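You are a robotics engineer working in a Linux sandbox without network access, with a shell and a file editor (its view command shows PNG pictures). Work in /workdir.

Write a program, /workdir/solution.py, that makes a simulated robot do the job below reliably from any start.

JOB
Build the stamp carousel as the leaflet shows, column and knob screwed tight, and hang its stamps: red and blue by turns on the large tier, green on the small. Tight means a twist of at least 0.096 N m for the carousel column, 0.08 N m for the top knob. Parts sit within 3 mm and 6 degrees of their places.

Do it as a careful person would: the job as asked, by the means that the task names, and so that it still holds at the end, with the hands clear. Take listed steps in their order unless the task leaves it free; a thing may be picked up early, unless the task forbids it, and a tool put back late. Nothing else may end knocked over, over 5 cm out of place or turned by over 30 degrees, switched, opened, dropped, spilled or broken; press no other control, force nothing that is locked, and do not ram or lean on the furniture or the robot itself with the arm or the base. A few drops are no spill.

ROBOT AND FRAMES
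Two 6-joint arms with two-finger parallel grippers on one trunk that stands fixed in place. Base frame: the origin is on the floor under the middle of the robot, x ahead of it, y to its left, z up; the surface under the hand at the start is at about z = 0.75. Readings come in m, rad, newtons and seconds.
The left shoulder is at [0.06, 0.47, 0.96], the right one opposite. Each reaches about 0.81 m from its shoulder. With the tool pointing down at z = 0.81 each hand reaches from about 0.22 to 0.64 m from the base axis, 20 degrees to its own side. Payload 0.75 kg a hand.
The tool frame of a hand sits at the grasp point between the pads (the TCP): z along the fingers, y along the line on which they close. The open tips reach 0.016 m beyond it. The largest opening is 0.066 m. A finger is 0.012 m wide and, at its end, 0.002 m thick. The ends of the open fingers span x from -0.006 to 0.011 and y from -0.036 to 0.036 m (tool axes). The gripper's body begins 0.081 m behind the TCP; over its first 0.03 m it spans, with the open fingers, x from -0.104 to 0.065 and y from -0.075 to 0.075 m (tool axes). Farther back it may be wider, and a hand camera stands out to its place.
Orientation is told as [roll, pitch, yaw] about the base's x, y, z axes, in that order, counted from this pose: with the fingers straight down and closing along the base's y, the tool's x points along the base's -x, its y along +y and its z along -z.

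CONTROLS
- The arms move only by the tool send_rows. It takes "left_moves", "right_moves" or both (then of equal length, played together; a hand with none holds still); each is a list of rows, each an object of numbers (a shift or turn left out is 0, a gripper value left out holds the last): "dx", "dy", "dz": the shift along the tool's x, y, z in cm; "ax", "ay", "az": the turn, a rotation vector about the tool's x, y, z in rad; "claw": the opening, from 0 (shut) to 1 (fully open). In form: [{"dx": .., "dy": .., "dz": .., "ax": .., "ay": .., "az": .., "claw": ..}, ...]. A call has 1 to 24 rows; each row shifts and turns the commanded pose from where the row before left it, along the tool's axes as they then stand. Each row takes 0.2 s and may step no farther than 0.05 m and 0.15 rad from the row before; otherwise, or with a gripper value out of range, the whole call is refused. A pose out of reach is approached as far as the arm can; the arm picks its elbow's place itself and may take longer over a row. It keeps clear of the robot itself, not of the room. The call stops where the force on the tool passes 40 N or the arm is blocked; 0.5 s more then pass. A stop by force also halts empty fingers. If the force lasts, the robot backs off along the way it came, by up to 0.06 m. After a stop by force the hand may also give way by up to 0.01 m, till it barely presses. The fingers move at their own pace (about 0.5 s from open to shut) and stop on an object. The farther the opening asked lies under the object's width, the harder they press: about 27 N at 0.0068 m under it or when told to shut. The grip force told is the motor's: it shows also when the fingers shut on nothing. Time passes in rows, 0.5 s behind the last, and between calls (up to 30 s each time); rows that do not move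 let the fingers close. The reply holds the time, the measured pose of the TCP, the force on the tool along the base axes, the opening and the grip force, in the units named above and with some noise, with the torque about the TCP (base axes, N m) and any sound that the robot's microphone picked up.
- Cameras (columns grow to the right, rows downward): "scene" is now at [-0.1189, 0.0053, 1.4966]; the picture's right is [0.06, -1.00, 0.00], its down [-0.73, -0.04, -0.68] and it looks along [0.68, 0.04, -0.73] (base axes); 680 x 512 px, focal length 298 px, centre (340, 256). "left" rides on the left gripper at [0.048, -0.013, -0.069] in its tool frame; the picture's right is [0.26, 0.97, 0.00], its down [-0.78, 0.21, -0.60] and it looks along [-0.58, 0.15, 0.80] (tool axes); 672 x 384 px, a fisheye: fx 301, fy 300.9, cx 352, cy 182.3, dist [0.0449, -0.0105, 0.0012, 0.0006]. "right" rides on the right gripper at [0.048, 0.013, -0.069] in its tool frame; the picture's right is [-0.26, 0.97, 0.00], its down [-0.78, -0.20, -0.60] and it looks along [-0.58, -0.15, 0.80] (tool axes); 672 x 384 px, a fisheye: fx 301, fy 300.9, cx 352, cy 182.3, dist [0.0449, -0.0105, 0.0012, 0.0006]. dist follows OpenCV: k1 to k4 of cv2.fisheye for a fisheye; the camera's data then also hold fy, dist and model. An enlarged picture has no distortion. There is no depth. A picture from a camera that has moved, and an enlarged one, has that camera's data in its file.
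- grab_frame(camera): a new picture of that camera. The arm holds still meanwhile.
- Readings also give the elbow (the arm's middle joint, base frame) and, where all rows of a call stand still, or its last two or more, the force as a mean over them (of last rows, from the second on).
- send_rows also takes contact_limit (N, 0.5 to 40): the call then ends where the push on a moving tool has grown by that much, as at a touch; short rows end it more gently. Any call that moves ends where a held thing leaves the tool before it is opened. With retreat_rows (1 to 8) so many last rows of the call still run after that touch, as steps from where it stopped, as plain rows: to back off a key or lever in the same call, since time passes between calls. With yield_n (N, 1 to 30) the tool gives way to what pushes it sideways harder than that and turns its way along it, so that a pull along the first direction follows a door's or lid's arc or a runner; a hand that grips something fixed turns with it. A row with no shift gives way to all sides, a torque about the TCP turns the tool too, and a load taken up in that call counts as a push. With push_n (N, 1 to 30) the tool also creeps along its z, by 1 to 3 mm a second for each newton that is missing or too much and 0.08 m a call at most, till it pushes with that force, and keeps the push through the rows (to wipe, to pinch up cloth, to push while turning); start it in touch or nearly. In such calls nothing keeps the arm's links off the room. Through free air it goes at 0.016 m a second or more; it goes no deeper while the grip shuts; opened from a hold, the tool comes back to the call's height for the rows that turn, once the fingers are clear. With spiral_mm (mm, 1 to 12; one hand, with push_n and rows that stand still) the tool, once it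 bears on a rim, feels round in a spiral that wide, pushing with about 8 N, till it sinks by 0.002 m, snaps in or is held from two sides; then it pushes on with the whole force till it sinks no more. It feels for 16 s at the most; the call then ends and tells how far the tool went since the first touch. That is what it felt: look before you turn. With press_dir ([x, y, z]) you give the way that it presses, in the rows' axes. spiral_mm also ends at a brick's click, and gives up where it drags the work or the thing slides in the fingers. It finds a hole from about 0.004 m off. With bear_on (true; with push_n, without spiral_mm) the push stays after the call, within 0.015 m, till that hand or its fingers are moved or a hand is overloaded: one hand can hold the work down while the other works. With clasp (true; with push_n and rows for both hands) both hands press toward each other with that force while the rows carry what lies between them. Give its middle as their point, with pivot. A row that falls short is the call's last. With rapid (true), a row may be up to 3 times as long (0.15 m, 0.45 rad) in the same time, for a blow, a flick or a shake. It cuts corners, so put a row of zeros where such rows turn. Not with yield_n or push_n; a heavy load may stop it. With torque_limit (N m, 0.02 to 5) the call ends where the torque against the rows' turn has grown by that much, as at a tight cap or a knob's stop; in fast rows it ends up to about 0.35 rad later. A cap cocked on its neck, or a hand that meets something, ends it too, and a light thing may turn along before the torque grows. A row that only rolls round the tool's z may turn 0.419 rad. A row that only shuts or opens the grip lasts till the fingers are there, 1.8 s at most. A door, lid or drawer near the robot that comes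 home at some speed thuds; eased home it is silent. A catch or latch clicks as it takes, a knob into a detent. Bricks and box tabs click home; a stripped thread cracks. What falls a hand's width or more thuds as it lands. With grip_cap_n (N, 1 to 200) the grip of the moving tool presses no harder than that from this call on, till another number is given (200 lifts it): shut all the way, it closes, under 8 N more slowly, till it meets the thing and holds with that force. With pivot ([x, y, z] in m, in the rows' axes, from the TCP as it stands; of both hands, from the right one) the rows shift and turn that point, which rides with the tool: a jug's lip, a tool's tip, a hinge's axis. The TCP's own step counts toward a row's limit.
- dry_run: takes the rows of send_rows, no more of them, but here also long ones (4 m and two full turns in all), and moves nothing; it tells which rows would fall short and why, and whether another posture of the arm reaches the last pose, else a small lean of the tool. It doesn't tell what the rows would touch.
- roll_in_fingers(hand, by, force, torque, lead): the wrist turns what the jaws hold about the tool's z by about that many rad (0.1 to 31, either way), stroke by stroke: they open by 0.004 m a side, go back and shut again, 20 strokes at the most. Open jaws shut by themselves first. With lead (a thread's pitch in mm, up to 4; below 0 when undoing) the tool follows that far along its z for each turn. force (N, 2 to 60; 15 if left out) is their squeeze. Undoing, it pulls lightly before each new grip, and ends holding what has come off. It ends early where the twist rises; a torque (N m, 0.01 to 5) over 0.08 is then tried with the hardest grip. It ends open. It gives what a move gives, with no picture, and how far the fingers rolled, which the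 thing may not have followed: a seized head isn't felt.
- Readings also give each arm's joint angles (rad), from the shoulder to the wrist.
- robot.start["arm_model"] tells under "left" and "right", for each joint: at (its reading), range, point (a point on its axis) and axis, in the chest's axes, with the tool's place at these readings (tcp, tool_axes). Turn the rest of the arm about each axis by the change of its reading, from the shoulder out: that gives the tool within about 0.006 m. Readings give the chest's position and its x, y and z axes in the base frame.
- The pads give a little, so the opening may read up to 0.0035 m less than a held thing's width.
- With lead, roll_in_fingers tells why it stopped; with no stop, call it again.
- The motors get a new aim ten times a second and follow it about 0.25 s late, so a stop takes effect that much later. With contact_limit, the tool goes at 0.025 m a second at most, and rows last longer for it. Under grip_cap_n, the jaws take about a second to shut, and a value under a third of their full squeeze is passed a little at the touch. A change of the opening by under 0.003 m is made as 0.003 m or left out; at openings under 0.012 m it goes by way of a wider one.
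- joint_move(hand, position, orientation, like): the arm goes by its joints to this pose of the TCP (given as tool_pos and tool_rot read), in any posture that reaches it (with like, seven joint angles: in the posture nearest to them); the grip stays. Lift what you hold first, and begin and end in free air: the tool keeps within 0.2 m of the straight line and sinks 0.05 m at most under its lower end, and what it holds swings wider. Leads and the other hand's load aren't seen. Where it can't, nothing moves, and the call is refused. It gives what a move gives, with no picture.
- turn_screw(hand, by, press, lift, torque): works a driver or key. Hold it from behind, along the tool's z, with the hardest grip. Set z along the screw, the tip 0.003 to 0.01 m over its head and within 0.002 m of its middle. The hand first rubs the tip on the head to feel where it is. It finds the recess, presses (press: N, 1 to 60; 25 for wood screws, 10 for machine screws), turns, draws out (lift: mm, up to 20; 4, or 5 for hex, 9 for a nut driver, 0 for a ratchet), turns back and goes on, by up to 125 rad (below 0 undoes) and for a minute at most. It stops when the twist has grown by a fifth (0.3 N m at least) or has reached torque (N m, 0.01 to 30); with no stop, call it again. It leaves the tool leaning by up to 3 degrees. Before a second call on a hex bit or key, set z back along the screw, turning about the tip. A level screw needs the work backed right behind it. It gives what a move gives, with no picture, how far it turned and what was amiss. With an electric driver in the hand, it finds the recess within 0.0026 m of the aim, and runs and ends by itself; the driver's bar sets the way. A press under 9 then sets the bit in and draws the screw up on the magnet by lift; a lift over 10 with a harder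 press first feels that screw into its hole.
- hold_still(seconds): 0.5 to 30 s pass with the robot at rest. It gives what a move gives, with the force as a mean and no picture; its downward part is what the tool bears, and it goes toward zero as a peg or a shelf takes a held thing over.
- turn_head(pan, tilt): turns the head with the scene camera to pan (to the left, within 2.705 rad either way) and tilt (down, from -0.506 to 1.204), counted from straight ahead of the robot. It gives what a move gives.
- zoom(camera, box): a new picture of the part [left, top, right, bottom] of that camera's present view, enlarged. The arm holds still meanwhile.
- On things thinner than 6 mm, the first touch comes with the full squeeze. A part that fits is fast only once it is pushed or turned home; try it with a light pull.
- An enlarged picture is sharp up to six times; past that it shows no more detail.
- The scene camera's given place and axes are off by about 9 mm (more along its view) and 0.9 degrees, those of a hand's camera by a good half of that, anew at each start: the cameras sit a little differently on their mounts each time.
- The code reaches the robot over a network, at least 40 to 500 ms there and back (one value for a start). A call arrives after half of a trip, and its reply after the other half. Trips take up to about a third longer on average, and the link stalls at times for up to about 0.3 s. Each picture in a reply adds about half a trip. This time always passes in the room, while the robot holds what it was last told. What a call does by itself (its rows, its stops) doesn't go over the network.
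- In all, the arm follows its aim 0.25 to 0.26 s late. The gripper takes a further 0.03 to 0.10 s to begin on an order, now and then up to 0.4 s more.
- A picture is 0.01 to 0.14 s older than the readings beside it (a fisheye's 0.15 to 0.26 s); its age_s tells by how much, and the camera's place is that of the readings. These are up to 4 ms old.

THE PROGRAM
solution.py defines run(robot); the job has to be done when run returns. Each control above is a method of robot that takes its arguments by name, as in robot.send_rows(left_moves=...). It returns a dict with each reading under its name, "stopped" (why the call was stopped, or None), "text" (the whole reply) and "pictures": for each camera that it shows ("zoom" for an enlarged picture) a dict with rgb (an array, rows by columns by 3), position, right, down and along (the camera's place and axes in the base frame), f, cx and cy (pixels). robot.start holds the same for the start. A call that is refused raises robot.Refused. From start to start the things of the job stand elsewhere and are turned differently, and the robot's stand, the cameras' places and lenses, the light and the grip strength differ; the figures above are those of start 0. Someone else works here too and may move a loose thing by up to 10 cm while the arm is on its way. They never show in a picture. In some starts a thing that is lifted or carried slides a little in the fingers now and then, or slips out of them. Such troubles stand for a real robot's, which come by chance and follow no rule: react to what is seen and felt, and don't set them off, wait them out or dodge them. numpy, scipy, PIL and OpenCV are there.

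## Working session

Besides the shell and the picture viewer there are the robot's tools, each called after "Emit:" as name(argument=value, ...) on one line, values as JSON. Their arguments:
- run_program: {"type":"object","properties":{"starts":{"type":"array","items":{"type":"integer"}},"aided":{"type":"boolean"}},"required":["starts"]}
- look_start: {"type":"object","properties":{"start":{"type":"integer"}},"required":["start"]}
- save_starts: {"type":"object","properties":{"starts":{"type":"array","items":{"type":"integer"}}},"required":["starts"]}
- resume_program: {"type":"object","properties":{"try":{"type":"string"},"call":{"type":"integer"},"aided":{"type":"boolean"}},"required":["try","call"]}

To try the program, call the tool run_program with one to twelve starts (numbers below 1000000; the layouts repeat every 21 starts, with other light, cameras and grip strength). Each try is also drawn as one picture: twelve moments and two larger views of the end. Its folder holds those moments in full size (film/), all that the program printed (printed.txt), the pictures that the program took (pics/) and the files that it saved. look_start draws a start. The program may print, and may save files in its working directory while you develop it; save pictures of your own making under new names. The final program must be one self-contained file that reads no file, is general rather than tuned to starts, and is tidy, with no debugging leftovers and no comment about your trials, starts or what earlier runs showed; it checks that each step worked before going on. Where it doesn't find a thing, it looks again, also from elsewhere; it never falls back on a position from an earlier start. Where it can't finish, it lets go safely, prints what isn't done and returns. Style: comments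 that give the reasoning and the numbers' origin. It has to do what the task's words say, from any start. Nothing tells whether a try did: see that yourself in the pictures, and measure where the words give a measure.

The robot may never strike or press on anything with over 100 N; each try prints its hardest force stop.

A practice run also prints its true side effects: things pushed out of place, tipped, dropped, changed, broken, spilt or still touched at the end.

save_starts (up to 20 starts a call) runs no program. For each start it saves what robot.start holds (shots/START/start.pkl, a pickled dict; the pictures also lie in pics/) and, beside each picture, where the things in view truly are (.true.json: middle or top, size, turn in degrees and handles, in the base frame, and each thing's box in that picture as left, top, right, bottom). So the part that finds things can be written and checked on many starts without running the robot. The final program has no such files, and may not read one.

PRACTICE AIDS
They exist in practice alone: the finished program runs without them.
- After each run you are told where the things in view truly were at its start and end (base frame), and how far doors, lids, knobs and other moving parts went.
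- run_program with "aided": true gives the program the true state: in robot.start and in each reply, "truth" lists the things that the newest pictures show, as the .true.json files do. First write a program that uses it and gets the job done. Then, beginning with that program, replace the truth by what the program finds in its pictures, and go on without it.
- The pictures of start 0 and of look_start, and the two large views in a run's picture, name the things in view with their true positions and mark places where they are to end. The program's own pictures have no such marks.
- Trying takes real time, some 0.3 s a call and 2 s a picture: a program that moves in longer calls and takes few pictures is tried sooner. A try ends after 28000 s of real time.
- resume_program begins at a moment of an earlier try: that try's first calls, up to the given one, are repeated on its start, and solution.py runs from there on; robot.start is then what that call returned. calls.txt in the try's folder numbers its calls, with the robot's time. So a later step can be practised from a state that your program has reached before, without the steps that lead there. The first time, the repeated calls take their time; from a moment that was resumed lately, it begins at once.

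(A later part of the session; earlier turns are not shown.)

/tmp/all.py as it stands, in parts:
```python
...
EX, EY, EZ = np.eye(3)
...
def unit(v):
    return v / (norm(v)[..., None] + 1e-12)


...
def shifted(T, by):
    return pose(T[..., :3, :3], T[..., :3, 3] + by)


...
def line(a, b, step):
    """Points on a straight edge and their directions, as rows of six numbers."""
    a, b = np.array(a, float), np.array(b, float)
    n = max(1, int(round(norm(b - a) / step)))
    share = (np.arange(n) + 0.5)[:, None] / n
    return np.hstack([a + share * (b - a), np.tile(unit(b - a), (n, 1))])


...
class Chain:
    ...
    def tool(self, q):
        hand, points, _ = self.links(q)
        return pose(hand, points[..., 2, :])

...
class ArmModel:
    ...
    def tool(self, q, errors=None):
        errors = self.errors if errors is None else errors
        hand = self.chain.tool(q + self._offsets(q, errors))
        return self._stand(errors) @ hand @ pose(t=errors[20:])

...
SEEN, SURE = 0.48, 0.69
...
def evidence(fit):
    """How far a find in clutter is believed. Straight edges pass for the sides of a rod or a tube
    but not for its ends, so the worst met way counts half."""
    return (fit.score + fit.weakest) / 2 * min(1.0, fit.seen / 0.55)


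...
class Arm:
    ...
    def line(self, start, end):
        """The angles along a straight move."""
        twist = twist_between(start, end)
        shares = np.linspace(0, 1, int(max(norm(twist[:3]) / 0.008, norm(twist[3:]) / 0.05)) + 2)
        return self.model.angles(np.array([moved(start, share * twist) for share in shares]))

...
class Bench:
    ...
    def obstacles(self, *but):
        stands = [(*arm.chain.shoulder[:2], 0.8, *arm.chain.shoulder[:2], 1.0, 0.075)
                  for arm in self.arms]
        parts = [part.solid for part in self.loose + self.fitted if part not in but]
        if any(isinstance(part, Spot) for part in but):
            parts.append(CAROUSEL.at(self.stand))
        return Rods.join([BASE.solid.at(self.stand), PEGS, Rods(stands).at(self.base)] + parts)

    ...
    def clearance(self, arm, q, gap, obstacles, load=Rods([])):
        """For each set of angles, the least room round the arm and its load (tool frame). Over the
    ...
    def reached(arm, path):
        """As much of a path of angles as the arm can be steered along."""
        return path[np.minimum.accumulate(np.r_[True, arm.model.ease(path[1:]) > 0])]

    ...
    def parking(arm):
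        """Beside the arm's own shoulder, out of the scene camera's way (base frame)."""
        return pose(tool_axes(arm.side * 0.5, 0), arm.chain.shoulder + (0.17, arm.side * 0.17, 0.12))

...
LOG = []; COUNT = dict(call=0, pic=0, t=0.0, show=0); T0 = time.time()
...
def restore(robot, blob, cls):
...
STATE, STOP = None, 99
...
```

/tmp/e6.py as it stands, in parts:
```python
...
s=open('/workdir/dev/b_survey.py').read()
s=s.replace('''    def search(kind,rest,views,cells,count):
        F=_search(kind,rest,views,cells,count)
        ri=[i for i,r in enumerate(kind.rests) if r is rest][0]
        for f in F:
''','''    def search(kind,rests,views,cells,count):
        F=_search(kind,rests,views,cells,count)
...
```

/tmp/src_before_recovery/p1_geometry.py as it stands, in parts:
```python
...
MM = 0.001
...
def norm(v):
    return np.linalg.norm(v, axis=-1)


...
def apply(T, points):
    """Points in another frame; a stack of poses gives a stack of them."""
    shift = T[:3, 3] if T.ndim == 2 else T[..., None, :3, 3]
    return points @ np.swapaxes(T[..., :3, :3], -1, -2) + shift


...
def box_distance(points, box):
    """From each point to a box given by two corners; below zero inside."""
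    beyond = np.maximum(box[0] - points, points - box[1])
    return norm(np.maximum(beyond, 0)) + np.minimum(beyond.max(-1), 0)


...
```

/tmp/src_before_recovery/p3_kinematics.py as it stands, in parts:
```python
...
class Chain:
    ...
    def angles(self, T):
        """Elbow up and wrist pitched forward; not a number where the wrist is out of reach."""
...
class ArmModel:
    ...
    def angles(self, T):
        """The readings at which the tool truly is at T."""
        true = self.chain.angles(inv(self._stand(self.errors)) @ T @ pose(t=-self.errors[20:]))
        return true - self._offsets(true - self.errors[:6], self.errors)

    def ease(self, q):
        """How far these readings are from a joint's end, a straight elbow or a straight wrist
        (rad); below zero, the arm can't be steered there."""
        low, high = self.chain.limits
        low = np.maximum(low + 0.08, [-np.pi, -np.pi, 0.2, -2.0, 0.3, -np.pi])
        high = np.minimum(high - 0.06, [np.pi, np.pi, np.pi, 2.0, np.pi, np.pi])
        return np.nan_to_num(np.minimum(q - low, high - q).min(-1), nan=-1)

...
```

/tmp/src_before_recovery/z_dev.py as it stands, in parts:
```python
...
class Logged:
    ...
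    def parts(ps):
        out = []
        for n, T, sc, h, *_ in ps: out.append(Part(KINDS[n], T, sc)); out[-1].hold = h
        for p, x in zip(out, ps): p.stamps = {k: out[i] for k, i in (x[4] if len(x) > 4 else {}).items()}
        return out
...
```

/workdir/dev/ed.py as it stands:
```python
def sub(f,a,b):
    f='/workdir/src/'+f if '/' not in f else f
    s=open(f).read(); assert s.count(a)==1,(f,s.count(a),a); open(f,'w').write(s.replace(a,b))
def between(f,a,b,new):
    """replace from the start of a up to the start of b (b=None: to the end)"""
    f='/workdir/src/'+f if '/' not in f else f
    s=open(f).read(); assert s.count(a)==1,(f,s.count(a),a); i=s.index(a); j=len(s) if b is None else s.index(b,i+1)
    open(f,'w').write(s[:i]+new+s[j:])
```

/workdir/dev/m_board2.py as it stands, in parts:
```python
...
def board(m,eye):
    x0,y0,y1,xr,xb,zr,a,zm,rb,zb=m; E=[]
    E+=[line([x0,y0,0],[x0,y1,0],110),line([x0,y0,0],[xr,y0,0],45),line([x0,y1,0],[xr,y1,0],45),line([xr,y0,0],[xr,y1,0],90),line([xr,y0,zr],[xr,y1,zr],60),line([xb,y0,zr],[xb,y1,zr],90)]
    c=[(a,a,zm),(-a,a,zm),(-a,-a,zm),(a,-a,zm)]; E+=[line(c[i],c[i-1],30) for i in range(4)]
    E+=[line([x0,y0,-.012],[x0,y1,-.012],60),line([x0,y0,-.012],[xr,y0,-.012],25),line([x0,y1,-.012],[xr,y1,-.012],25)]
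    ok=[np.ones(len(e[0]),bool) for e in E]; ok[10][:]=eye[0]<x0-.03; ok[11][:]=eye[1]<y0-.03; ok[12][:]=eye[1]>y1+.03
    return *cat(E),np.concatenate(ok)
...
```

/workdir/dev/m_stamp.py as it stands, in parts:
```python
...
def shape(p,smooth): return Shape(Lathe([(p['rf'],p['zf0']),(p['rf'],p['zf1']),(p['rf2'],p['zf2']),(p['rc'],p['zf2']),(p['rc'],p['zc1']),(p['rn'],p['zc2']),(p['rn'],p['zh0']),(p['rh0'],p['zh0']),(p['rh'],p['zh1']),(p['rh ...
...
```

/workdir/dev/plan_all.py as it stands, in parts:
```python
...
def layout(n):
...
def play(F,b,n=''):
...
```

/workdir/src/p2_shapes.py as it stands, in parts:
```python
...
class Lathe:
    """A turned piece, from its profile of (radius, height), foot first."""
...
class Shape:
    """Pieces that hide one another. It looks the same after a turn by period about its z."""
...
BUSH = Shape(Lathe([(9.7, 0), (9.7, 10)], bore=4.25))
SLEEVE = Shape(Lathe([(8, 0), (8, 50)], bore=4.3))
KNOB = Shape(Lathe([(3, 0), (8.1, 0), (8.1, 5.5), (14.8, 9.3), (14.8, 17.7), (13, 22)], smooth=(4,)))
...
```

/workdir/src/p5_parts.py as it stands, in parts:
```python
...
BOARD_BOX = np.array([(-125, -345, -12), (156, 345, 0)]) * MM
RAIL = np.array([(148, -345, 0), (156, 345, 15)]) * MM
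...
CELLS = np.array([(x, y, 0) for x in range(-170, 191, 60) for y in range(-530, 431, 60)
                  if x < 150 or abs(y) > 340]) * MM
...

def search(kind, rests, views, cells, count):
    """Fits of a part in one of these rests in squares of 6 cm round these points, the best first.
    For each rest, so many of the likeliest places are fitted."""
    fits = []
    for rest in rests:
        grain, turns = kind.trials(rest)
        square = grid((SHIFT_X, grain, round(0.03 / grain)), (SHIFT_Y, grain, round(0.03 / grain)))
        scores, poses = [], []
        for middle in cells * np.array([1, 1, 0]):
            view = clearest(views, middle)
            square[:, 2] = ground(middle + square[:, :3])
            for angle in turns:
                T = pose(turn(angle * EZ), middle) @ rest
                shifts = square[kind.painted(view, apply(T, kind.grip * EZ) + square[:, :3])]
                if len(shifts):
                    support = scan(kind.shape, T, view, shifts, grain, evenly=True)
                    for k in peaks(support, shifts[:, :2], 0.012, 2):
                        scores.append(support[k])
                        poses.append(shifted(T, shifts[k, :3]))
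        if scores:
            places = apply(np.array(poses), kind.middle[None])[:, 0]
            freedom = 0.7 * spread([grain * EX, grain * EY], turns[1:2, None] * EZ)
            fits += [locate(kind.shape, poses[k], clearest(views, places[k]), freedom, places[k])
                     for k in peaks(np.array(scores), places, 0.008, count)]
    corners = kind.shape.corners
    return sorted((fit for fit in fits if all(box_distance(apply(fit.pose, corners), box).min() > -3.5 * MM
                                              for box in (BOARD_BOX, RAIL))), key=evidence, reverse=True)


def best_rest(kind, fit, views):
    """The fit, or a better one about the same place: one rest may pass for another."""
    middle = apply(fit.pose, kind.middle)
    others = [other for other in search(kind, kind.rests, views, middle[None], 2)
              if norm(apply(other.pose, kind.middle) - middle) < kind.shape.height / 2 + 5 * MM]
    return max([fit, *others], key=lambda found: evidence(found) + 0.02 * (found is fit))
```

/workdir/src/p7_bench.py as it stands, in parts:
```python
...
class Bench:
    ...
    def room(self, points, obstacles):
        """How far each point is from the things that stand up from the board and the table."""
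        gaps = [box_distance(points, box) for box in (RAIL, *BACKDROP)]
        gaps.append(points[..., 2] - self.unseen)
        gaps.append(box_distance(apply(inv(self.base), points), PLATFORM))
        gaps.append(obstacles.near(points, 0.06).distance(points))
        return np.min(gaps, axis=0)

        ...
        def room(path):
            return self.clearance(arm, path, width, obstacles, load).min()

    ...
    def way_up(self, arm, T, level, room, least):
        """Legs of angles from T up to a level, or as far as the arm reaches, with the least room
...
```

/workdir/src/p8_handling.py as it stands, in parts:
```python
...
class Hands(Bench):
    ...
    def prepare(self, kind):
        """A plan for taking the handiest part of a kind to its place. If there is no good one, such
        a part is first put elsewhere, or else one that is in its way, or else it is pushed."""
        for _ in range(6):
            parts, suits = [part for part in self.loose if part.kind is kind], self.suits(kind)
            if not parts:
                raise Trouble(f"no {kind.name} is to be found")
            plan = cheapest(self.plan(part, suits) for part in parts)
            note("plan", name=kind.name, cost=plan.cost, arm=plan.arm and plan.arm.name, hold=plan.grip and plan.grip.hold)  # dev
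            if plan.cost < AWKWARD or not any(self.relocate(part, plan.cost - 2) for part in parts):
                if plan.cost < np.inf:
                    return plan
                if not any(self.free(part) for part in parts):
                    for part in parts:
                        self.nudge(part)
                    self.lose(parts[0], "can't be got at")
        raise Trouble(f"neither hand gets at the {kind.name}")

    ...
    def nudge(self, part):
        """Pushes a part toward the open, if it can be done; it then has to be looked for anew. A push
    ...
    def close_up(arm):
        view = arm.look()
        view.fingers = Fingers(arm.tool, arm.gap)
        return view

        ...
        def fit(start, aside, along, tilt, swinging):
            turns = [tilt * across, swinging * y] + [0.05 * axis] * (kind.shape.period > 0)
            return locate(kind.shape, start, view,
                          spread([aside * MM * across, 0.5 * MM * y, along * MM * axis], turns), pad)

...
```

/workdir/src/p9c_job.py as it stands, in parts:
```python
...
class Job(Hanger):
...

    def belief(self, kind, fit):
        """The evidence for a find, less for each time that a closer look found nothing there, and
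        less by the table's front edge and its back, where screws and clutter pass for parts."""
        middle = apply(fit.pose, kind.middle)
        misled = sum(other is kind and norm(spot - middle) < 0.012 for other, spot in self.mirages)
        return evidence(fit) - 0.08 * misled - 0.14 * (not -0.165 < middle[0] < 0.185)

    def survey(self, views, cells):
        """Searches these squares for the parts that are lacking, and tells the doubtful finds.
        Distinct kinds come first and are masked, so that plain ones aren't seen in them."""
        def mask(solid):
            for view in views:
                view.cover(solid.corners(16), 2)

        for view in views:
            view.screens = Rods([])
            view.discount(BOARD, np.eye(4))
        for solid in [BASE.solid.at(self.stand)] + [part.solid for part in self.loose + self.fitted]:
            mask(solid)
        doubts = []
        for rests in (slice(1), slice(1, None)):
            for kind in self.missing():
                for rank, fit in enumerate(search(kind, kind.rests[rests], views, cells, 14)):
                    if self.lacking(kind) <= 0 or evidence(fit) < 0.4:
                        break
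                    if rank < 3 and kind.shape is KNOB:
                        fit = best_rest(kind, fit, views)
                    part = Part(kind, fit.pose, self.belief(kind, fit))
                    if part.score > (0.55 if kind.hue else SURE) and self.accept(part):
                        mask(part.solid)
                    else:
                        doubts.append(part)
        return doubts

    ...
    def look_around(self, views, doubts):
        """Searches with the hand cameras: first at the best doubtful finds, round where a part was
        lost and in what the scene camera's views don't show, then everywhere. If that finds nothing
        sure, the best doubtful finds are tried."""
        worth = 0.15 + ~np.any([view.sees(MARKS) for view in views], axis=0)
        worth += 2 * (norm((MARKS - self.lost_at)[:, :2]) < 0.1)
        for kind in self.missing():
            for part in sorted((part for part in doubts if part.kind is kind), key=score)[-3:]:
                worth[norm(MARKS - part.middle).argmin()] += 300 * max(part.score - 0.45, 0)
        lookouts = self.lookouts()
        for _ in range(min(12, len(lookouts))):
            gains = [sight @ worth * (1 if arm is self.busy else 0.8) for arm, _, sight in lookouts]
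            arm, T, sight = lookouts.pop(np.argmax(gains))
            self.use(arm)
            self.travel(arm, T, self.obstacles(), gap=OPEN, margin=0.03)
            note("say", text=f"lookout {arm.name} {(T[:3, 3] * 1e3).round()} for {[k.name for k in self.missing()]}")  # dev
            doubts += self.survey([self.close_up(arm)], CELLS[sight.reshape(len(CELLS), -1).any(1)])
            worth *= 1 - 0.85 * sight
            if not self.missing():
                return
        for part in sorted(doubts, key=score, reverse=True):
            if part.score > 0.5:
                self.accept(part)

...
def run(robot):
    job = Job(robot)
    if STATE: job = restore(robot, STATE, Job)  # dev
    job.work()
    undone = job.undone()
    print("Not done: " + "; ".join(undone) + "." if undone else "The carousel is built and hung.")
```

```bash
cd /workdir && cat > /tmp/e.py <<'E'
exec(open('/workdir/dev/ed.py').read())
sub('p2_shapes.py','SLEEVE = Shape(Lathe([(8, 0), (8, 50)], bore=4.3))','SLEEVE = Shape(Lathe([(8, 0), (8, 50)], bore=4.3, rims=2))      # its sides mirror the table')
between('p5_parts.py','    corners = kind.shape.corners\n    return sorted','def best_rest','''    return sorted((fit for fit in fits if can_rest(kind, fit.pose)), key=evidence, reverse=True)


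''')
sub('p5_parts.py','def search(kind, rests, views, cells, count):','''def can_rest(kind, T):
    """Whether a part at T is neither in the board or its rail nor in the air beside the board."""
    corners = apply(T, kind.shape.corners)
    beyond = box_distance(apply(T, kind.middle) * [1, 1, 0], BOARD_BOX)
    return (all(box_distance(corners, box).min() > -3.5 * MM for box in (BOARD_BOX, RAIL))
            and (beyond < 1.5 * MM or corners[:, 2].min() < BOARD_BOX[0, 2] / 2))


def search(kind, rests, views, cells, count):''')
sub('p9c_job.py','''    def belief(self, kind, fit):
        """The evidence for a find, less for each time that a closer look found nothing there, and
        less by the table's front edge and its back, where screws and clutter pass for parts."""
        middle = apply(fit.pose, kind.middle)
        misled = sum(other is kind and norm(spot - middle) < 0.012 for other, spot in self.mirages)
        return evidence(fit) - 0.08 * misled - 0.14 * (not -0.165 < middle[0] < 0.185)

    def survey(self, views, cells):''','''    def belief(self, kind, fit, earlier):
        """The evidence for a find, less for each time that a closer look found nothing there, and
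        less by the table's front edge and its back, where screws and clutter pass for parts. It is
        more if it agrees with an earlier doubtful find, which was seen from elsewhere."""
        middle = apply(fit.pose, kind.middle)
        misled = sum(other is kind and norm(spot - middle) < 0.012 for other, spot in self.mirages)
        own = evidence(fit) - 0.08 * misled - 0.14 * (not -0.165 < middle[0] < 0.185)
        echo = max([0] + [part.score for part in earlier
                          if part.kind is kind and norm(part.middle - middle) < 5 * MM])
        return max(own, echo) + 0.07 if min(own, echo) > 0.55 else own

    def survey(self, views, cells, earlier=()):''')
sub('p9c_job.py','self.belief(kind, fit))','self.belief(kind, fit, earlier))')
sub('p9c_job.py','''            doubts += self.survey([self.close_up(arm)], CELLS[sight.reshape(len(CELLS), -1).any(1)])
''','''            in_sight = CELLS[sight.reshape(len(CELLS), -1).any(1)]
            doubts += self.survey([self.close_up(arm)], in_sight, doubts)
''')
sub('p8_handling.py','''                    for part in parts:
                        self.nudge(part)
''','''                    for part in parts:
                        if kind.hue or part.score > SURE:       # a doubtful find may be clutter
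                            self.nudge(part)
''')
E
python3 /tmp/e.py; grep -n "def box_distance" -A8 src/p1_geometry.py; (python3 dev/plan_all.py 0 5 9 > /tmp/o1 2>&1 & python3 dev/plan_all.py 7 12 19 > /tmp/o2 2>&1; wait); cat /tmp/o1 /tmp/o2 | cut -c1-900
```

```text
112:def box_distance(points, box):
113-    """From each point to a box given by two corners; below zero inside."""
114-    beyond = np.maximum(box[0] - points, points - box[1])
115-    return norm(np.maximum(beyond, 0)) + np.minimum(beyond.max(-1), 0)
116-
117-
118-def box_points(low, high, step):
119-    """Points on the faces of a box."""
120-    ticks = [np.linspace(a, b, int(np.ceil((b - a) / step)) + 1) for a, b in zip(low, high)]
0 1680s 625 calls cpu 94:  [relocating knob to [-95. 130.  11.] tilt 1.0 with left lean 0.35 at 15 cost 1.9 later 2.0] col:l-0(1.7) 67s, [turning column with left lean -0.00 angle 3.14 cost 1.24] 196s, bus:l20(2.3) 37s, lar:l30(1.9) 38s, sle:l10(1.1) 41s, sma:l-0(0.9) 35s, bus:l10(1.4) 37s, kno:l-10(1.7) 35s, [turning knob with left lean -0.00 angle 3.14 cost 1.24] 394s, red:r30(1.2) 39s, red:r30(1.2) pl 85s, red:r30(1.2) pl 85s, red:r30(1.3) pl 86s, blu:r30(1.2) pr 43s, blu:r30(1.2) pl 85s, blu:r30(1.2) pl 86s, blu:r30(1.2) pl 85s, gre:l20(1.1) 42s, gre:l30(1.1) 29s, gre:r36(1.2) 35s, gre:r50(1.5) pl 81s, pr 16s
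5 1505s 571 calls cpu 105:  [relocating knob to [  45. -310.   11.] tilt 1.0 with right lean -0.17 at 15 cost 1.8 later 3.2] col:l20(2.6) 73s, [turning column with left lean 0.52 angle 2.36 cost 1.75] 190s, bus:l20(2.2) 37s, lar:l30(1.8) 42s, sle:l20(1.5) 37s, sma:l20(1.3) 35s, bus:l20(1.6) 36s, kno:r20(3.0) 41s, [turning knob with right lean 0.73 angle 2.36 cost 1.74] 389s, red:r30(1.3) 33s, red:r30(1.4) pr 65s, red:r20(1.3) pr 71s, red:r20(1.4) pr 68s, blu:r20(1.2) 29s, blu:r20(1.2) 31s, blu:r20(1.3) pr 80s, blu:r30(1.4) pr 66s, gre:r20(1.1) 26s, gre:r20(1.1) 29s, gre:r20(1.1) pr 56s, gre:r20(1.2) pr 53s, pr 15s
9 1641s 629 calls cpu 88:  [relocating knob to [ 85. 210.  11.] tilt 1.0 with left lean 0.63 at 15 cost 4.2 later 2.5] col:l-0(1.8) 64s, [turning column with left lean -0.00 angle 3.14 cost 1.36] 201s, bus:l20(2.3) 42s, lar:l30(1.9) 38s, sle:l10(1.2) 39s, sma:l10(1.0) 35s, bus:l-0(1.3) 35s, kno:l-0(2.1) 37s, [turning knob with left lean 0.52 angle 2.62 cost 1.51] 411s, red:r20(1.2) 38s, red:r20(1.3) pr 63s, red:l30(1.4) pr 74s, red:r50(1.5) pl [relocating green stamp to [  85. -290.   33.] tilt 1.0 with right lean 0.35 at 56 cost 1.2 later 1.2] 85s, red:r50(1.5) 38s, blu:r20(1.2) 27s, blu:r30(1.3) pr 62s, blu:r20(1.3) pl 85s, blu:r20(1.3) pl 85s, gre:r20(1.1) 25s, gre:r30(1.1) 29s, gre:r30(1.2) pr 58s, gre:r30(1.2) pr 53s, pr 15s
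7 1276s 503 calls cpu 134:  [relocating knob to [ 85. 210.  11.] tilt 1.0 with left lean 0.35 at 15 cost 1.6 later 1.9] [relocating bush to [-95. 130.   5.] tilt 1.0 with left lean -0.35 at 8 cost 1.8 later 1.3] col:l-0(1.7) 103s, [turning column with left lean -0.00 angle 3.14 cost 1.23] 196s, bus:l20(2.4) 37s, lar:l30(2.0) 38s, sle:l-0(1.1) 39s, sma:l-0(0.9) 35s, bus:l-0(1.2) 34s, kno:l-0(1.7) 36s, [turning knob with left lean -0.00 angle 3.14 cost 1.23] 394s, red:r20(1.2) 39s, red:r20(1.2) pr 68s, red:r20(1.2) pr 67s, red:r20(1.3) pr 68s, blu:r20(1.2) 29s, blu:r20(1.2) 29s, TROUBLE the left arm finds no way ['step', 'hang', 'pick', 'use', 'park', 'travel']
12 1533s 596 calls cpu 139:  [relocating knob to [ 85. 210.  11.] tilt 1.0 with left lean -0.35 at 15 cost 2.1 later 1.9] [relocating bush to [-95. 130.   5.] tilt 1.0 with left lean 0.00 at 8 cost 1.4 later 1.3] col:l-0(1.7) 95s, [turning column with left lean -0.00 angle 3.14 cost 1.24] 196s, bus:l20(2.4) 37s, lar:l30(2.0) 38s, sle:l-0(1.0) 39s, sma:l-0(0.9) 35s, bus:l-0(1.2) 34s, kno:l-0(1.7) 36s, [turning knob with left lean -0.00 angle 3.14 cost 1.24] 394s, red:r20(1.2) 39s, red:r20(1.2) pr 66s, red:r20(1.2) pr 65s, red:r20(1.3) pr 66s, blu:r20(1.2) 29s, blu:r20(1.2) 29s, blu:r20(1.2) pr 69s, blu:r50(1.5) pr 75s, gre:r20(1.1) 28s, gre:r20(1.1) pr 48s, gre:r20(1.1) pr 50s, gre:r30(1.2) pr 50s, pr 10s
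19 1542s 590 calls cpu 133:  [relocating bush to [ 85. 210.   5.] tilt 1.0 with left lean 0.00 at 8 cost 1.2 later 1.1] col:l-0(1.7) 67s, [turning column with left lean -0.00 angle 3.14 cost 1.28] 196s, bus:l20(2.3) 46s, lar:l30(1.9) 42s, sle:l-0(1.1) 41s, sma:l-0(0.9) 35s, bus:l-10(1.7) 41s, kno:r20(3.3) 42s, [turning knob with left lean -0.00 angle 3.14 cost 1.26] 401s, red:r20(1.2) 41s, red:r20(1.3) pr 68s, red:r20(1.3) pr 65s, red:r20(1.4) pr 66s, blu:r20(1.2) 32s, blu:r20(1.3) 28s, blu:r20(1.3) pr 82s, blu:r30(1.5) pr 68s, gre:r20(1.1) 27s, gre:l20(1.1) 41s, gre:r20(1.2) 35s, gre:r20(1.3) pr 58s, pr 15s
```

```bash
cd /workdir && cat > /tmp/t.py <<'E'
__name__='x'
exec(open('/workdir/dev/plan_all.py').read())
F,b=layout(7); play(F,b,7)
print([l['text'] for l in LOG if l['tag']=='say'])
arm=b.arms[0]; T=arm.tool; print(T*[1,1,1,1e3],arm.q,arm.gap,arm.model.ease(arm.q))
ob=b.obstacles(); print('room',b.clearance(arm,arm.q[None],arm.gap,ob))
out=unit((T-b.stand)[:3,3]*[1,1,0]); along,back=np.cross(EZ,out),-T[:3,2]
for by in (0*out,0.015*out,0.035*out,0.07*back,0.07*out,0.03*along,-0.03*along):
    side=shifted(T,by); l=arm.line(T,side); l2=b.reached(arm,arm.line(side,shifted(side,.1*EZ)))
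    print(by,arm.model.ease(l).min(),b.clearance(arm,l,arm.gap,ob).min()*1e3,len(l2),b.clearance(arm,l2,arm.gap,ob)*1e3)
g=b.base@b.parking(arm); qg=arm.model.angles(g); print(g[:3,3],qg,arm.model.ease(qg))
pickle.dump((T,arm.q),open('/tmp/s.pkl','wb'))
for lev in (0.1,.2,.3):
    l2=b.reached(arm,arm.line(T,shifted(T,lev*EZ))); P=np.linspace(l2[-1],qg,12); print(lev,len(l2),l2[-1],arm.model.ease(P),b.clearance(arm,P,arm.gap,ob)*1e3)
E
python3 /tmp/t.py | tail -24 | cut -c1-300; sed -n '/def ease/,/^$/p' src/p3_kinematics.py
```

```text
7 1276s 503 calls cpu 141:  [relocating knob to [ 85. 210.  11.] tilt 1.0 with left lean 0.35 at 15 cost 1.6 later 1.9] [relocating bush to [-95. 130.   5.] tilt 1.0 with left lean -0.35 at 8 cost 1.8 later 1.3] col:l-0(1.7) 103s, [turning column with left lean -0.00 angle 3.14 cost 1.23] 196s, bus:
['fork 0 aside 2.36 cost inf', 'pushed large tier by 2.36 of 2.36 with left cost 1.26', 'fork 0 aside 0.00 cost 0.61']
[[   0.05   -1.     -0.02    4.78]
 [  -0.94   -0.06    0.34  -82.22]
 [  -0.34   -0.     -0.94  110.85]
 [   0.      0.      0.   1000.  ]] [-1.08  1.22  0.37  0.16  1.87 -2.68] 0.0 0.13559788290169772
room [0.01]
[ 0. -0.  0.] 0.13559788290169794 10.019061186080298 5 [10.02 12.96 12.92 12.85 12.83]
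[ 0.   -0.01  0.  ] -1.0 nan 1 [nan]
[ 0.   -0.03  0.  ] -1.0 nan 1 [nan]
[ 0.   -0.02  0.07] -1.0 nan 1 [nan]
[ 0.   -0.07  0.  ] -1.0 nan 1 [nan]
[ 0.03  0.   -0.  ] -1.0 nan 1 [nan]
[-0.03 -0.    0.  ] 0.13559788290169794 10.019061186080298 11 [13.71 13.37 14.43 16.21 18.07 19.99 22.29 24.77 28.29 33.14 38.87]
[-0.1   0.54  0.32] [ 0.79 -0.19  1.7   0.    1.64  0.29] 0.5025296602832201
0.1 5 [-1.08  1.23  0.24  0.17  1.98 -2.66] [0.04 0.18 0.22 0.25 0.28 0.31 0.35 0.38 0.41 0.44 0.47 0.5 ] [ 12.83  20.37  -5.15 -30.87 -11.31  12.93  45.8   83.83 126.11 176.04 228.99 169.67]
0.2 5 [-1.08  1.23  0.24  0.17  1.98 -2.66] [0.04 0.18 0.22 0.25 0.28 0.31 0.35 0.38 0.41 0.44 0.47 0.5 ] [ 12.83  20.37  -5.15 -30.87 -11.31  12.93  45.8   83.83 126.11 176.04 228.99 169.67]
0.3 5 [-1.08  1.24  0.24  0.17  1.98 -2.66] [0.04 0.17 0.22 0.25 0.28 0.31 0.34 0.38 0.41 0.44 0.47 0.5 ] [ 12.83  21.01  -5.2  -30.23 -10.73  13.44  46.11  83.75 126.07 176.02 228.97 169.67]
    def ease(self, q):
        """How far these readings are from a joint's end, a straight elbow or a straight wrist
        (rad); below zero, the arm can't be steered there."""
        low, high = self.chain.limits
        low = np.maximum(low + 0.08, [-np.pi, -np.pi, 0.2, -2.0, 0.3, -np.pi])
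        high = np.minimum(high - 0.06, [np.pi, np.pi, np.pi, 2.0, np.pi, np.pi])
        return np.nan_to_num(np.minimum(q - low, high - q).min(-1), nan=-1)
/tmp/all.py:155: RuntimeWarning: All-NaN slice encountered
  gaps = box_distance(middles, (np.nanmin(points, 0), np.nanmax(points, 0)))
```

```bash
cd /workdir && cat > /tmp/e.py <<'E'
exec(open('/workdir/dev/ed.py').read())
between('p7_bench.py','    def way_up(self','    @staticmethod\n    def reached','''    def way_up(self, arm, T, level, room, least):
        """Legs of angles from T up to a level, with the least room asked for. From under a tier, the
        first leg leads out to one side or back. Where the arm's reach ends, the shoulder alone lifts
        the hand, at a lever of about 0.65 m."""
        out = unit((T - self.stand)[:3, 3] * [1, 1, 0])
        along, back = np.cross(EZ, out), -T[:3, 2]
        for by in (0 * out, 0.015 * out, 0.035 * out, 0.07 * back, 0.07 * out,
                   0.03 * along, -0.03 * along):
            side = shifted(T, by)
            away = arm.line(T, side)
            if by.any() and arm.model.ease(away).min() <= 0:
                continue
            rise = self.reached(arm, arm.line(side, shifted(side, max(level - side[2, 3], 0) * EZ)))
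            legs = [away, rise]
            lacking = level - arm.model.tool(rise[-1])[2, 3]
            if lacking > 0.01:
                legs.append(np.linspace(rise[-1], rise[-1] - [0, lacking / 0.65, 0, 0, 0, 0], 12))
            if room(np.vstack(legs)) >= least:
                return legs
        return []

''')
E
python3 /tmp/e.py; (python3 dev/plan_all.py 7 2 3 > /tmp/o1 2>&1 & python3 dev/plan_all.py 14 16 5 > /tmp/o2 2>&1; wait); cat /tmp/o1 /tmp/o2 | sed 's/\[turning[^]]*\]//g' | awk '{print substr($0,1,40), "...", substr($0,length($0)-150)}'
```

```text
7 1565s 601 calls cpu 141:  [relocating  ...  29s, blu:r20(1.2) 29s, blu:r20(1.2) pl 102s, blu:r30(1.5) pr 69s, gre:r20(1.1) 26s, gre:r20(1.1) 28s, gre:r30(1.2) pr 57s, gre:r30(1.2) pr 51s, pr 16s
2 1676s 626 calls cpu 136:  [relocating  ... blu:r36(1.4) pl 84s, blu:l30(1.4) pl 78s, blu:r36(1.4) pl pl 111s, gre:l20(1.1) 43s, gre:l20(1.1) pl 47s, gre:l30(1.2) pl 54s, gre:r42(1.5) 37s, pr 13s
3 1542s 599 calls cpu 119:  [relocating  ... ) 29s, blu:r30(1.3) 29s, blu:r30(1.3) pl 99s, blu:r30(1.3) pr 54s, gre:r30(1.1) 27s, gre:r30(1.1) 26s, gre:r30(1.2) pl 75s, gre:r30(1.2) pl 71s, pr 15s
14 1721s 638 calls cpu 117:  [relocating ... 2s, blu:r36(1.3) pl 86s, blu:r36(1.3) pl 87s, blu:r36(1.3) pl 86s, gre:l20(1.2) 43s, gre:l10(1.3) 27s, gre:l20(1.4) pl 54s, gre:r42(1.4) pl 65s, pr 10s
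16 1570s 600 calls cpu 122:  [relocating ... 7s, blu:r30(1.2) pr 47s, blu:r30(1.2) pl 86s, blu:r30(1.3) pl 85s, gre:l20(1.1) 42s, gre:l20(1.1) 26s, gre:l20(1.1) pl 55s, gre:r30(1.2) pl 65s, pr 11s
5 1505s 571 calls cpu 106:  [relocating  ... ) 29s, blu:r20(1.2) 31s, blu:r20(1.3) pr 80s, blu:r30(1.4) pr 66s, gre:r20(1.1) 26s, gre:r20(1.1) 29s, gre:r20(1.1) pr 56s, gre:r20(1.2) pr 53s, pr 15s
```

```bash
cd /workdir && cat build.py && python3 build.py 019_start12:stock677
```

```text
"""build.py [experiment.py] [run:label] | final"""
import sys,glob,re,pickle,base64,zlib
src=''.join(open(f).read() for f in sorted(glob.glob('/workdir/src/p*.py')))
if sys.argv[1:]==['final']: src=''.join(l for l in src.splitlines(True) if not l.rstrip().endswith('# dev'))
else:
    src+=open('/workdir/src/z_dev.py').read()
    for f in sys.argv[1:]:
        if ':' in f:
            d,label=f.split(':'); L=pickle.load(open(f'/workdir/runs/{d}/log.pkl','rb'))
            s=[l for l in L['log'] if l['tag']=='state' and l['label']==label][-1]; print('resume',d,'call',s['call'])
            src+='\nSTATE = %r\n'%base64.b64encode(zlib.compress(pickle.dumps(dict(start=L['start'],state=s['state'])))).decode()
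        else: src+='\n'+open(f).read()
    src+='\nrun = logged(run)\n'
open('/workdir/solution.py','w').write(src); compile(src,'solution.py','exec')
resume 019_start12 call 677
```

Emit:
resume_program(try="019_start12", call=677)

```text
start 12: the program ran to its end; ended at 1712 s after 0 calls; force stops 0; side effects: none; picture: runs/021_start12/film.png
truly, at the start (base frame, m): brass bush middle [0.433, 0.115, 0.767], turned 84.0 degrees; brass bush middle [0.29, 0.215, 0.767], turned -90.0 degrees; spacer sleeve middle [0.494, 0.453, 0.775], turned 11.0 degrees; large tier middle [0.301, 0.35, 0.771], turned -68.0 degrees; small tier middle [0.411, 0.238, 0.77], turned -45.0 degrees; red round stamp middle [0.309, -0.1, 0.795], turned -90.0 degrees; blue round stamp middle [0.243, -0.042, 0.795], turned -90.0 degrees; red round stamp middle [0.36, -0.168, 0.795], turned -23.0 degrees; blue round stamp middle [0.345, -0.295, 0.762], turned 179.0 degrees; red round stamp middle [0.219, -0.236, 0.795], turned -77.0 degrees; blue round stamp middle [0.375, -0.1, 0.795], turned -90.0 degrees; red round stamp middle [0.261, -0.114, 0.795], turned 176.0 degrees; blue round stamp middle [0.311, -0.145, 0.795], turned 106.0 degrees; green round stamp middle [0.375, -0.042, 0.795], turned -90.0 degrees; green round stamp middle [0.254, -0.189, 0.795], turned -17.0 degrees; green round stamp middle [0.412, -0.21, 0.795], turned -12.0 degrees
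truly, at the end (base frame, m): brass bush middle [0.328, 0.102, 0.827], turned 123.0 degrees; brass bush middle [0.329, 0.102, 0.923], turned 121.0 degrees; spacer sleeve middle [0.329, 0.102, 0.876], turned -64.0 degrees; large tier middle [0.329, 0.102, 0.841], turned -25.0 degrees; small tier middle [0.328, 0.102, 0.909], turned 2.0 degrees; red round stamp middle [0.304, 0.168, 0.821], turned 93.0 degrees; blue round stamp middle [0.394, 0.074, 0.821], turned 52.0 degrees; red round stamp middle [0.352, 0.037, 0.821], turned 116.0 degrees; blue round stamp middle [0.253, 0.045, 0.775], turned -44.0 degrees; red round stamp middle [0.396, 0.128, 0.821], turned 169.0 degrees; blue round stamp middle [0.358, 0.165, 0.821], turned 141.0 degrees; red round stamp middle [0.263, 0.078, 0.821], turned -145.0 degrees; blue round stamp middle [0.265, 0.131, 0.821], turned 82.0 degrees; green round stamp middle [0.375, -0.042, 0.795], turned -90.0 degrees; green round stamp middle [0.273, -0.126, 0.795], turned 171.0 degrees; green round stamp middle [0.412, -0.21, 0.795], turned -12.0 degrees
KeyError: 'left' ['__init__', '__init__', '__init__']
```

```bash
cd /workdir && python3 - <<'E'
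exec(open('/workdir/dev/ed.py').read())
s=open('/workdir/src/p9c_job.py').read()
if 'if STATE: restore(robot' not in s:
    sub('p9c_job.py','''    job = Job(robot)
''','''    if STATE: restore(robot, STATE, Job)  # dev
    job = Job(robot)
''')
E
tail -9 src/p9c_job.py; python3 build.py 019_start12:stock677
```

```text
def run(robot):
    if STATE: restore(robot, STATE, Job)  # dev
    job = Job(robot)
    if STATE: job = restore(robot, STATE, Job)  # dev
    job.work()
    undone = job.undone()
    print("Not done: " + "; ".join(undone) + "." if undone else "The carousel is built and hung.")
resume 019_start12 call 677
```

Emit:
resume_program(try="019_start12", call=677)

```text
start 12: the program ran to its end; ended at 2236 s after 193 calls; force stops 0; side effects: none; picture: runs/022_start12/film.png
truly, at the start (base frame, m): brass bush middle [0.433, 0.115, 0.767], turned 84.0 degrees; brass bush middle [0.29, 0.215, 0.767], turned -90.0 degrees; spacer sleeve middle [0.494, 0.453, 0.775], turned 11.0 degrees; large tier middle [0.301, 0.35, 0.771], turned -68.0 degrees; small tier middle [0.411, 0.238, 0.77], turned -45.0 degrees; red round stamp middle [0.309, -0.1, 0.795], turned -90.0 degrees; blue round stamp middle [0.243, -0.042, 0.795], turned -90.0 degrees; red round stamp middle [0.36, -0.168, 0.795], turned -23.0 degrees; blue round stamp middle [0.345, -0.295, 0.762], turned 179.0 degrees; red round stamp middle [0.219, -0.236, 0.795], turned -77.0 degrees; blue round stamp middle [0.375, -0.1, 0.795], turned -90.0 degrees; red round stamp middle [0.261, -0.114, 0.795], turned 176.0 degrees; blue round stamp middle [0.311, -0.145, 0.795], turned 106.0 degrees; green round stamp middle [0.375, -0.042, 0.795], turned -90.0 degrees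; green round stamp middle [0.254, -0.189, 0.795], turned -17.0 degrees; green round stamp middle [0.412, -0.21, 0.795], turned -12.0 degrees
truly, at the end (base frame, m): brass bush middle [0.328, 0.103, 0.923], turned 121.0 degrees; spacer sleeve middle [0.329, 0.102, 0.876], turned -63.0 degrees; large tier middle [0.329, 0.102, 0.841], turned -23.0 degrees; small tier middle [0.328, 0.103, 0.909], turned 2.0 degrees; red round stamp middle [0.303, 0.167, 0.821], turned 94.0 degrees; blue round stamp middle [0.394, 0.075, 0.821], turned 53.0 degrees; red round stamp middle [0.353, 0.037, 0.821], turned 117.0 degrees; blue round stamp middle [0.3, 0.039, 0.821], turned -26.0 degrees; red round stamp middle [0.396, 0.129, 0.821], turned 170.0 degrees; blue round stamp middle [0.357, 0.166, 0.821], turned 142.0 degrees; red round stamp middle [0.263, 0.077, 0.821], turned -144.0 degrees; blue round stamp middle [0.264, 0.13, 0.821], turned 84.0 degrees; green round stamp middle [0.329, 0.058, 0.89], turned -133.0 degrees; green round stamp middle [0.326, 0.147, 0.89], turned 114.0 degrees; green round stamp middle [0.283, 0.1, 0.89], turned 66.0 degrees; green round stamp middle [0.19, -0.106, 0.762], turned 2.0 degrees
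Mishap: the blue stamp had to be pushed out.
Mishap: the green stamp had to be pushed out.
Mishap: the right arm was stopped on its way.
Mishap: the right arm was stopped on its way.
Mishap: the right arm was stopped on its way.
Mishap: the right arm was stopped on its way.
Mishap: the right arm was stopped on its way.
Mishap: the green stamp had to be pushed out.
Not done: hang a green stamp.
```

```bash
cd /workdir; python3 dev/r.py 022_start12 | grep -v "resting \(large\|small\|red\|blue\)\|board\|stack" | cut -c1-190 | head -120
```

```text
c0 t0 plan blue stamp None inf 
c0 t0 nudging blue stamp [-10. -49.   0.] left side 3 slant 0.5 tool z [ 0.1  0.4 -0.9] worth 28
c5 t1739 TROUBLE Trouble('the blue stamp had to be pushed out')['step', 'hang', 'prepare', 'nudge', 'lose']
c12 t1751 gone green stamp [-34. -85.  12.] 0.35
c12 t1751 found blue stamp [-79. -96.  12.] 0.87 lying
c12 t1751 found green stamp [-29. -90.  12.] 0.82 lying
c13 t1751 STATE stock13
c13 t1751 plan blue stamp None inf 
c13 t1751 relocating blue stamp to [ -15. -310.   12.] tilt -0.0 with right lean 1.57 at 33 cost 3.8 later 1.9
c19 t1790 gripped blue stamp gap 7.4 miss [ 0.3 -1.2 -0.1]
c21 t1792 held blue stamp 0.61 0.57 grip [-21.2  -0.5  13. ] d [-0.2 -0.5  2.3] rot [ 0.   1.1 -0.1]
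c23 t1799 held blue stamp 0.71 0.58 grip [-19.5  -0.4  14.4] d [1.6 0.1 1.5] rot [-0.   3.8  0.1]
c26 t1806 plan blue stamp right 1.5 lean 50
c26 t1806 fork 4 aside -0.02 cost 0.82
c31 t1817 gripped blue stamp gap 20.4 miss [-0.1  0.3  0.3]
c33 t1819 held blue stamp 0.77 0.85 grip [ 3.2 -0.1  9.9] d [ 1.4 -0.1 -1.1] rot [-0.2 -0.8  0.2]
c36 t1829 held blue stamp 0.80 0.84 grip [ 3.2 -0.4 10. ] d [-0.1 -0.3  0.1] rot [ 0.  -1.2 -0. ]
c40 t1839 in fork, miss [0.1 0.7 0.4]
c43 t1842 out 0.0
c43 t1842 STATE step15
c43 t1842 plan green stamp right 1.1 lean 20
c43 t1842 fork 2 aside -0.49 cost 0.44
c45 t1852 resting green stamp 0.86 1.00 grip [  45.1 -141.    55.5] d [ 0.3  1.  -0. ] rot [0. 0. 0.]
c48 t1858 gripped green stamp gap 20.4 miss [-0.4 -2.2 -1.5]
c50 t1860 held green stamp 0.84 0.93 grip [ 3.  -0.2 12.2] d [-1.  -0.2  0.5] rot [-1.   0.1  0.4]
c52 t1864 held green stamp 0.83 0.92 grip [ 3.  -0.3 12.2] d [ 0.  -0.  -0.1] rot [-0.1  0.2  0.1]
c56 t1873 in fork, miss [ 0.5  0.2 -0.5]
c59 t1877 resting green stamp 0.88 1.00 grip [ -0.6 -41.1 151. ] d [-0.2 -0.4  0.1] rot [ 0.5 -0.   0. ]
c59 t1877 out 0.2
c59 t1877 STATE step16
c59 t1877 plan green stamp right 1.2 lean 20
c59 t1877 fork 1 aside 1.07 cost 0.54
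c61 t1884 resting green stamp 0.82 1.00 grip [  82.8 -310.1   55.6] d [0.9 0.  0.1] rot [0. 0. 0.]
c65 t1891 gripped green stamp gap 20.4 miss [ 0.1  0.2 -0. ]
c67 t1893 held green stamp 0.80 0.92 grip [ 1.9 -0.4 10.8] d [ 0.3 -0.4 -0.2] rot [-0.1 -0.1  0. ]
c69 t1898 held green stamp 0.88 0.92 grip [ 1.9 -0.5 10.7] d [ 0.  -0.  -0.1] rot [-0. -0.  0.]
c79 t1917 in fork, miss [ 0.6 -0.7  2.1]
c82 t1920 resting green stamp 0.87 1.00 grip [-46.2   1.  151. ] d [-0.1 -0.3 -0. ] rot [ 0.3 -0.3 -0. ]
c82 t1920 out 0.1
c82 t1920 STATE step17
c82 t1920 plan green stamp left 1.2 lean 30
c82 t1920 fork 0 aside 0.60 cost 0.58
c87 t1939 resting green stamp 0.90 0.62 grip [ -56.1 -226.8   55.5] d [ 0.6 -0.4  0. ] rot [0. 0. 0.]
c89 t1944 gripped green stamp gap 20.4 miss [ 0.4  0.2 -0.3]
c91 t1945 held green stamp 0.85 0.92 grip [ 2.   0.3 10.3] d [ 0.4  0.3 -0.9] rot [-0.3 -0.4  0.2]
c93 t1952 held green stamp 0.89 0.92 grip [ 2.1  0.3 10.3] d [ 0.1  0.  -0.1] rot [ 0.  0. -0.]
c100 t1966 in fork, miss [ 0.6 -0.7 -0.7]
c103 t1970 resting green stamp 0.87 0.95 grip [ -4.   46.6 151.8] d [0.2 0.1 0.2] rot [-0.   0.3 -0. ]
c103 t1970 out 0.1
c103 t1970 STATE step18
c103 t1970 plan green stamp None inf 
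c103 t1970 nudging green stamp [-70. -39.   0.] right side 13 slant 0.0 tool z [-0.4  0.6 -0.7] worth 82
c110 t2003 TROUBLE Trouble('the green stamp had to be pushed out')['step', 'hang', 'prepare', 'nudge', 'lose']
c118 t2013 resting green stamp 0.93 1.00 grip [  0.1 -41.6 151.3] d [-0.1  0.  -0.1] rot [-0.2  0.2 -0. ]
c118 t2013 resting green stamp 0.94 1.00 grip [-45.8   0.5 151.3] d [-0.1  0.   0. ] rot [-0.1  0.2 -0. ]
c118 t2013 resting green stamp 0.93 1.00 grip [ -3.8  47.2 151.3] d [-0.1  0.8 -0. ] rot [-0.1  0.1 -0. ]
c118 t2013 resting green stamp 0.44 0.25 grip [ 46.8   4.3 151.4] d [ 4.6 -0.1  0. ] rot [1.7 0.  0. ]
c120 t2031 lookout left [-180.  -90.  120.] for ['green stamp']
c123 t2040 lookout left [-100.  -90.  120.] for ['green stamp']
c124 t2040 found green stamp [-155. -194.   -0.] 0.65 lying
c124 t2040 STATE stock124
c124 t2040 plan green stamp None inf 
c124 t2040 nudging green stamp [  6. -50.   0.] right side 14 slant 0.5 tool z [-0.4 -0.1 -0.9] worth 0
c129 t2064 TROUBLE Trouble('the right arm was stopped on its way')['step', 'hang', 'prepare', 'nudge', 'move', 'follow']
c138 t2076 resting green stamp 0.93 1.00 grip [  0.1 -41.6 151.2] d [-0.1  0.  -0.1] rot [-0.3  0.2 -0. ]
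c138 t2076 resting green stamp 0.94 1.00 grip [-45.8   0.5 151.3] d [-0.1  0.   0. ] rot [-0.2  0.2 -0. ]
c138 t2076 resting green stamp 0.93 1.00 grip [ -3.9  47.2 151.3] d [-0.2  0.9 -0. ] rot [-0.1 -0.2 -0. ]
c138 t2076 STATE stock138
c138 t2076 plan green stamp None inf 
c138 t2076 nudging green stamp [  6. -50.   0.] right side 14 slant 0.5 tool z [-0.4 -0.1 -0.9] worth 0
c141 t2097 TROUBLE Trouble('the right arm was stopped on its way')['step', 'hang', 'prepare', 'nudge', 'move', 'follow']
c150 t2108 resting green stamp 0.94 1.00 grip [  0.1 -41.6 151.2] d [-0.1 -0.  -0.1] rot [-0.2  0.1 -0. ]
c150 t2108 resting green stamp 0.94 1.00 grip [-45.8   0.5 151.3] d [-0.1  0.   0. ] rot [-0.2  0.2 -0. ]
c150 t2108 resting green stamp 0.93 1.00 grip [ -3.6  47.2 151.3] d [0.1 0.9 0. ] rot [-0.1  0.4 -0. ]
c150 t2108 STATE stock150
c150 t2108 plan green stamp None inf 
c150 t2108 nudging green stamp [  6. -50.   0.] right side 14 slant 0.5 tool z [-0.4 -0.1 -0.9] worth 0
c153 t2128 TROUBLE Trouble('the right arm was stopped on its way')['step', 'hang', 'prepare', 'nudge', 'move', 'follow']
c162 t2139 resting green stamp 0.94 1.00 grip [  0.1 -41.5 151.2] d [-0.1  0.  -0.1] rot [-0.3  0.3 -0. ]
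c162 t2139 resting green stamp 0.94 1.00 grip [-45.8   0.5 151.3] d [-0.1  0.   0. ] rot [-0.2  0.2 -0. ]
c162 t2139 resting green stamp 0.93 1.00 grip [ -3.7  47.2 151.3] d [-0.1  0.8 -0. ] rot [-0.1  0.  -0. ]
c162 t2139 STATE stock162
c162 t2139 plan green stamp None inf 
c162 t2139 nudging green stamp [  6. -50.   0.] right side 14 slant 0.5 tool z [-0.4 -0.1 -0.9] worth 0
c165 t2159 TROUBLE Trouble('the right arm was stopped on its way')['step', 'hang', 'prepare', 'nudge', 'move', 'follow']
c174 t2170 resting green stamp 0.94 1.00 grip [  0.1 -41.6 151.2] d [-0.1 -0.  -0.1] rot [-0.3  0.2 -0. ]
c174 t2170 resting green stamp 0.94 1.00 grip [-45.8   0.5 151.3] d [-0.  0.  0.] rot [-0.2  0.2 -0. ]
c174 t2170 resting green stamp 0.93 1.00 grip [ -3.7  47.2 151.3] d [-0.   0.8 -0. ] rot [-0.1  0.1 -0. ]
c174 t2170 STATE stock174
c174 t2170 plan green stamp None inf 
c174 t2170 nudging green stamp [  6. -50.   0.] right side 14 slant 0.5 tool z [-0.4 -0.1 -0.9] worth 0
c177 t2190 TROUBLE Trouble('the right arm was stopped on its way')['step', 'hang', 'prepare', 'nudge', 'move', 'follow']
c186 t2201 resting green stamp 0.93 1.00 grip [  0.1 -41.6 151.2] d [-0.1 -0.  -0.1] rot [-0.3  0.2 -0. ]
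c186 t2201 resting green stamp 0.94 1.00 grip [-45.8   0.5 151.3] d [-0.1  0.   0. ] rot [-0.1  0.1 -0. ]
c186 t2201 resting green stamp 0.93 1.00 grip [ -3.7  47.1 151.3] d [-0.1  0.8 -0. ] rot [ 0.1  0.1 -0. ]
c186 t2201 STATE stock186
c186 t2201 plan green stamp None inf 
c186 t2201 nudging green stamp [  6. -50.   0.] right side 14 slant 0.5 tool z [-0.4 -0.1 -0.9] worth 0
c191 t2228 TROUBLE Trouble('the green stamp had to be pushed out')['step', 'hang', 'prepare', 'nudge', 'lose']
```

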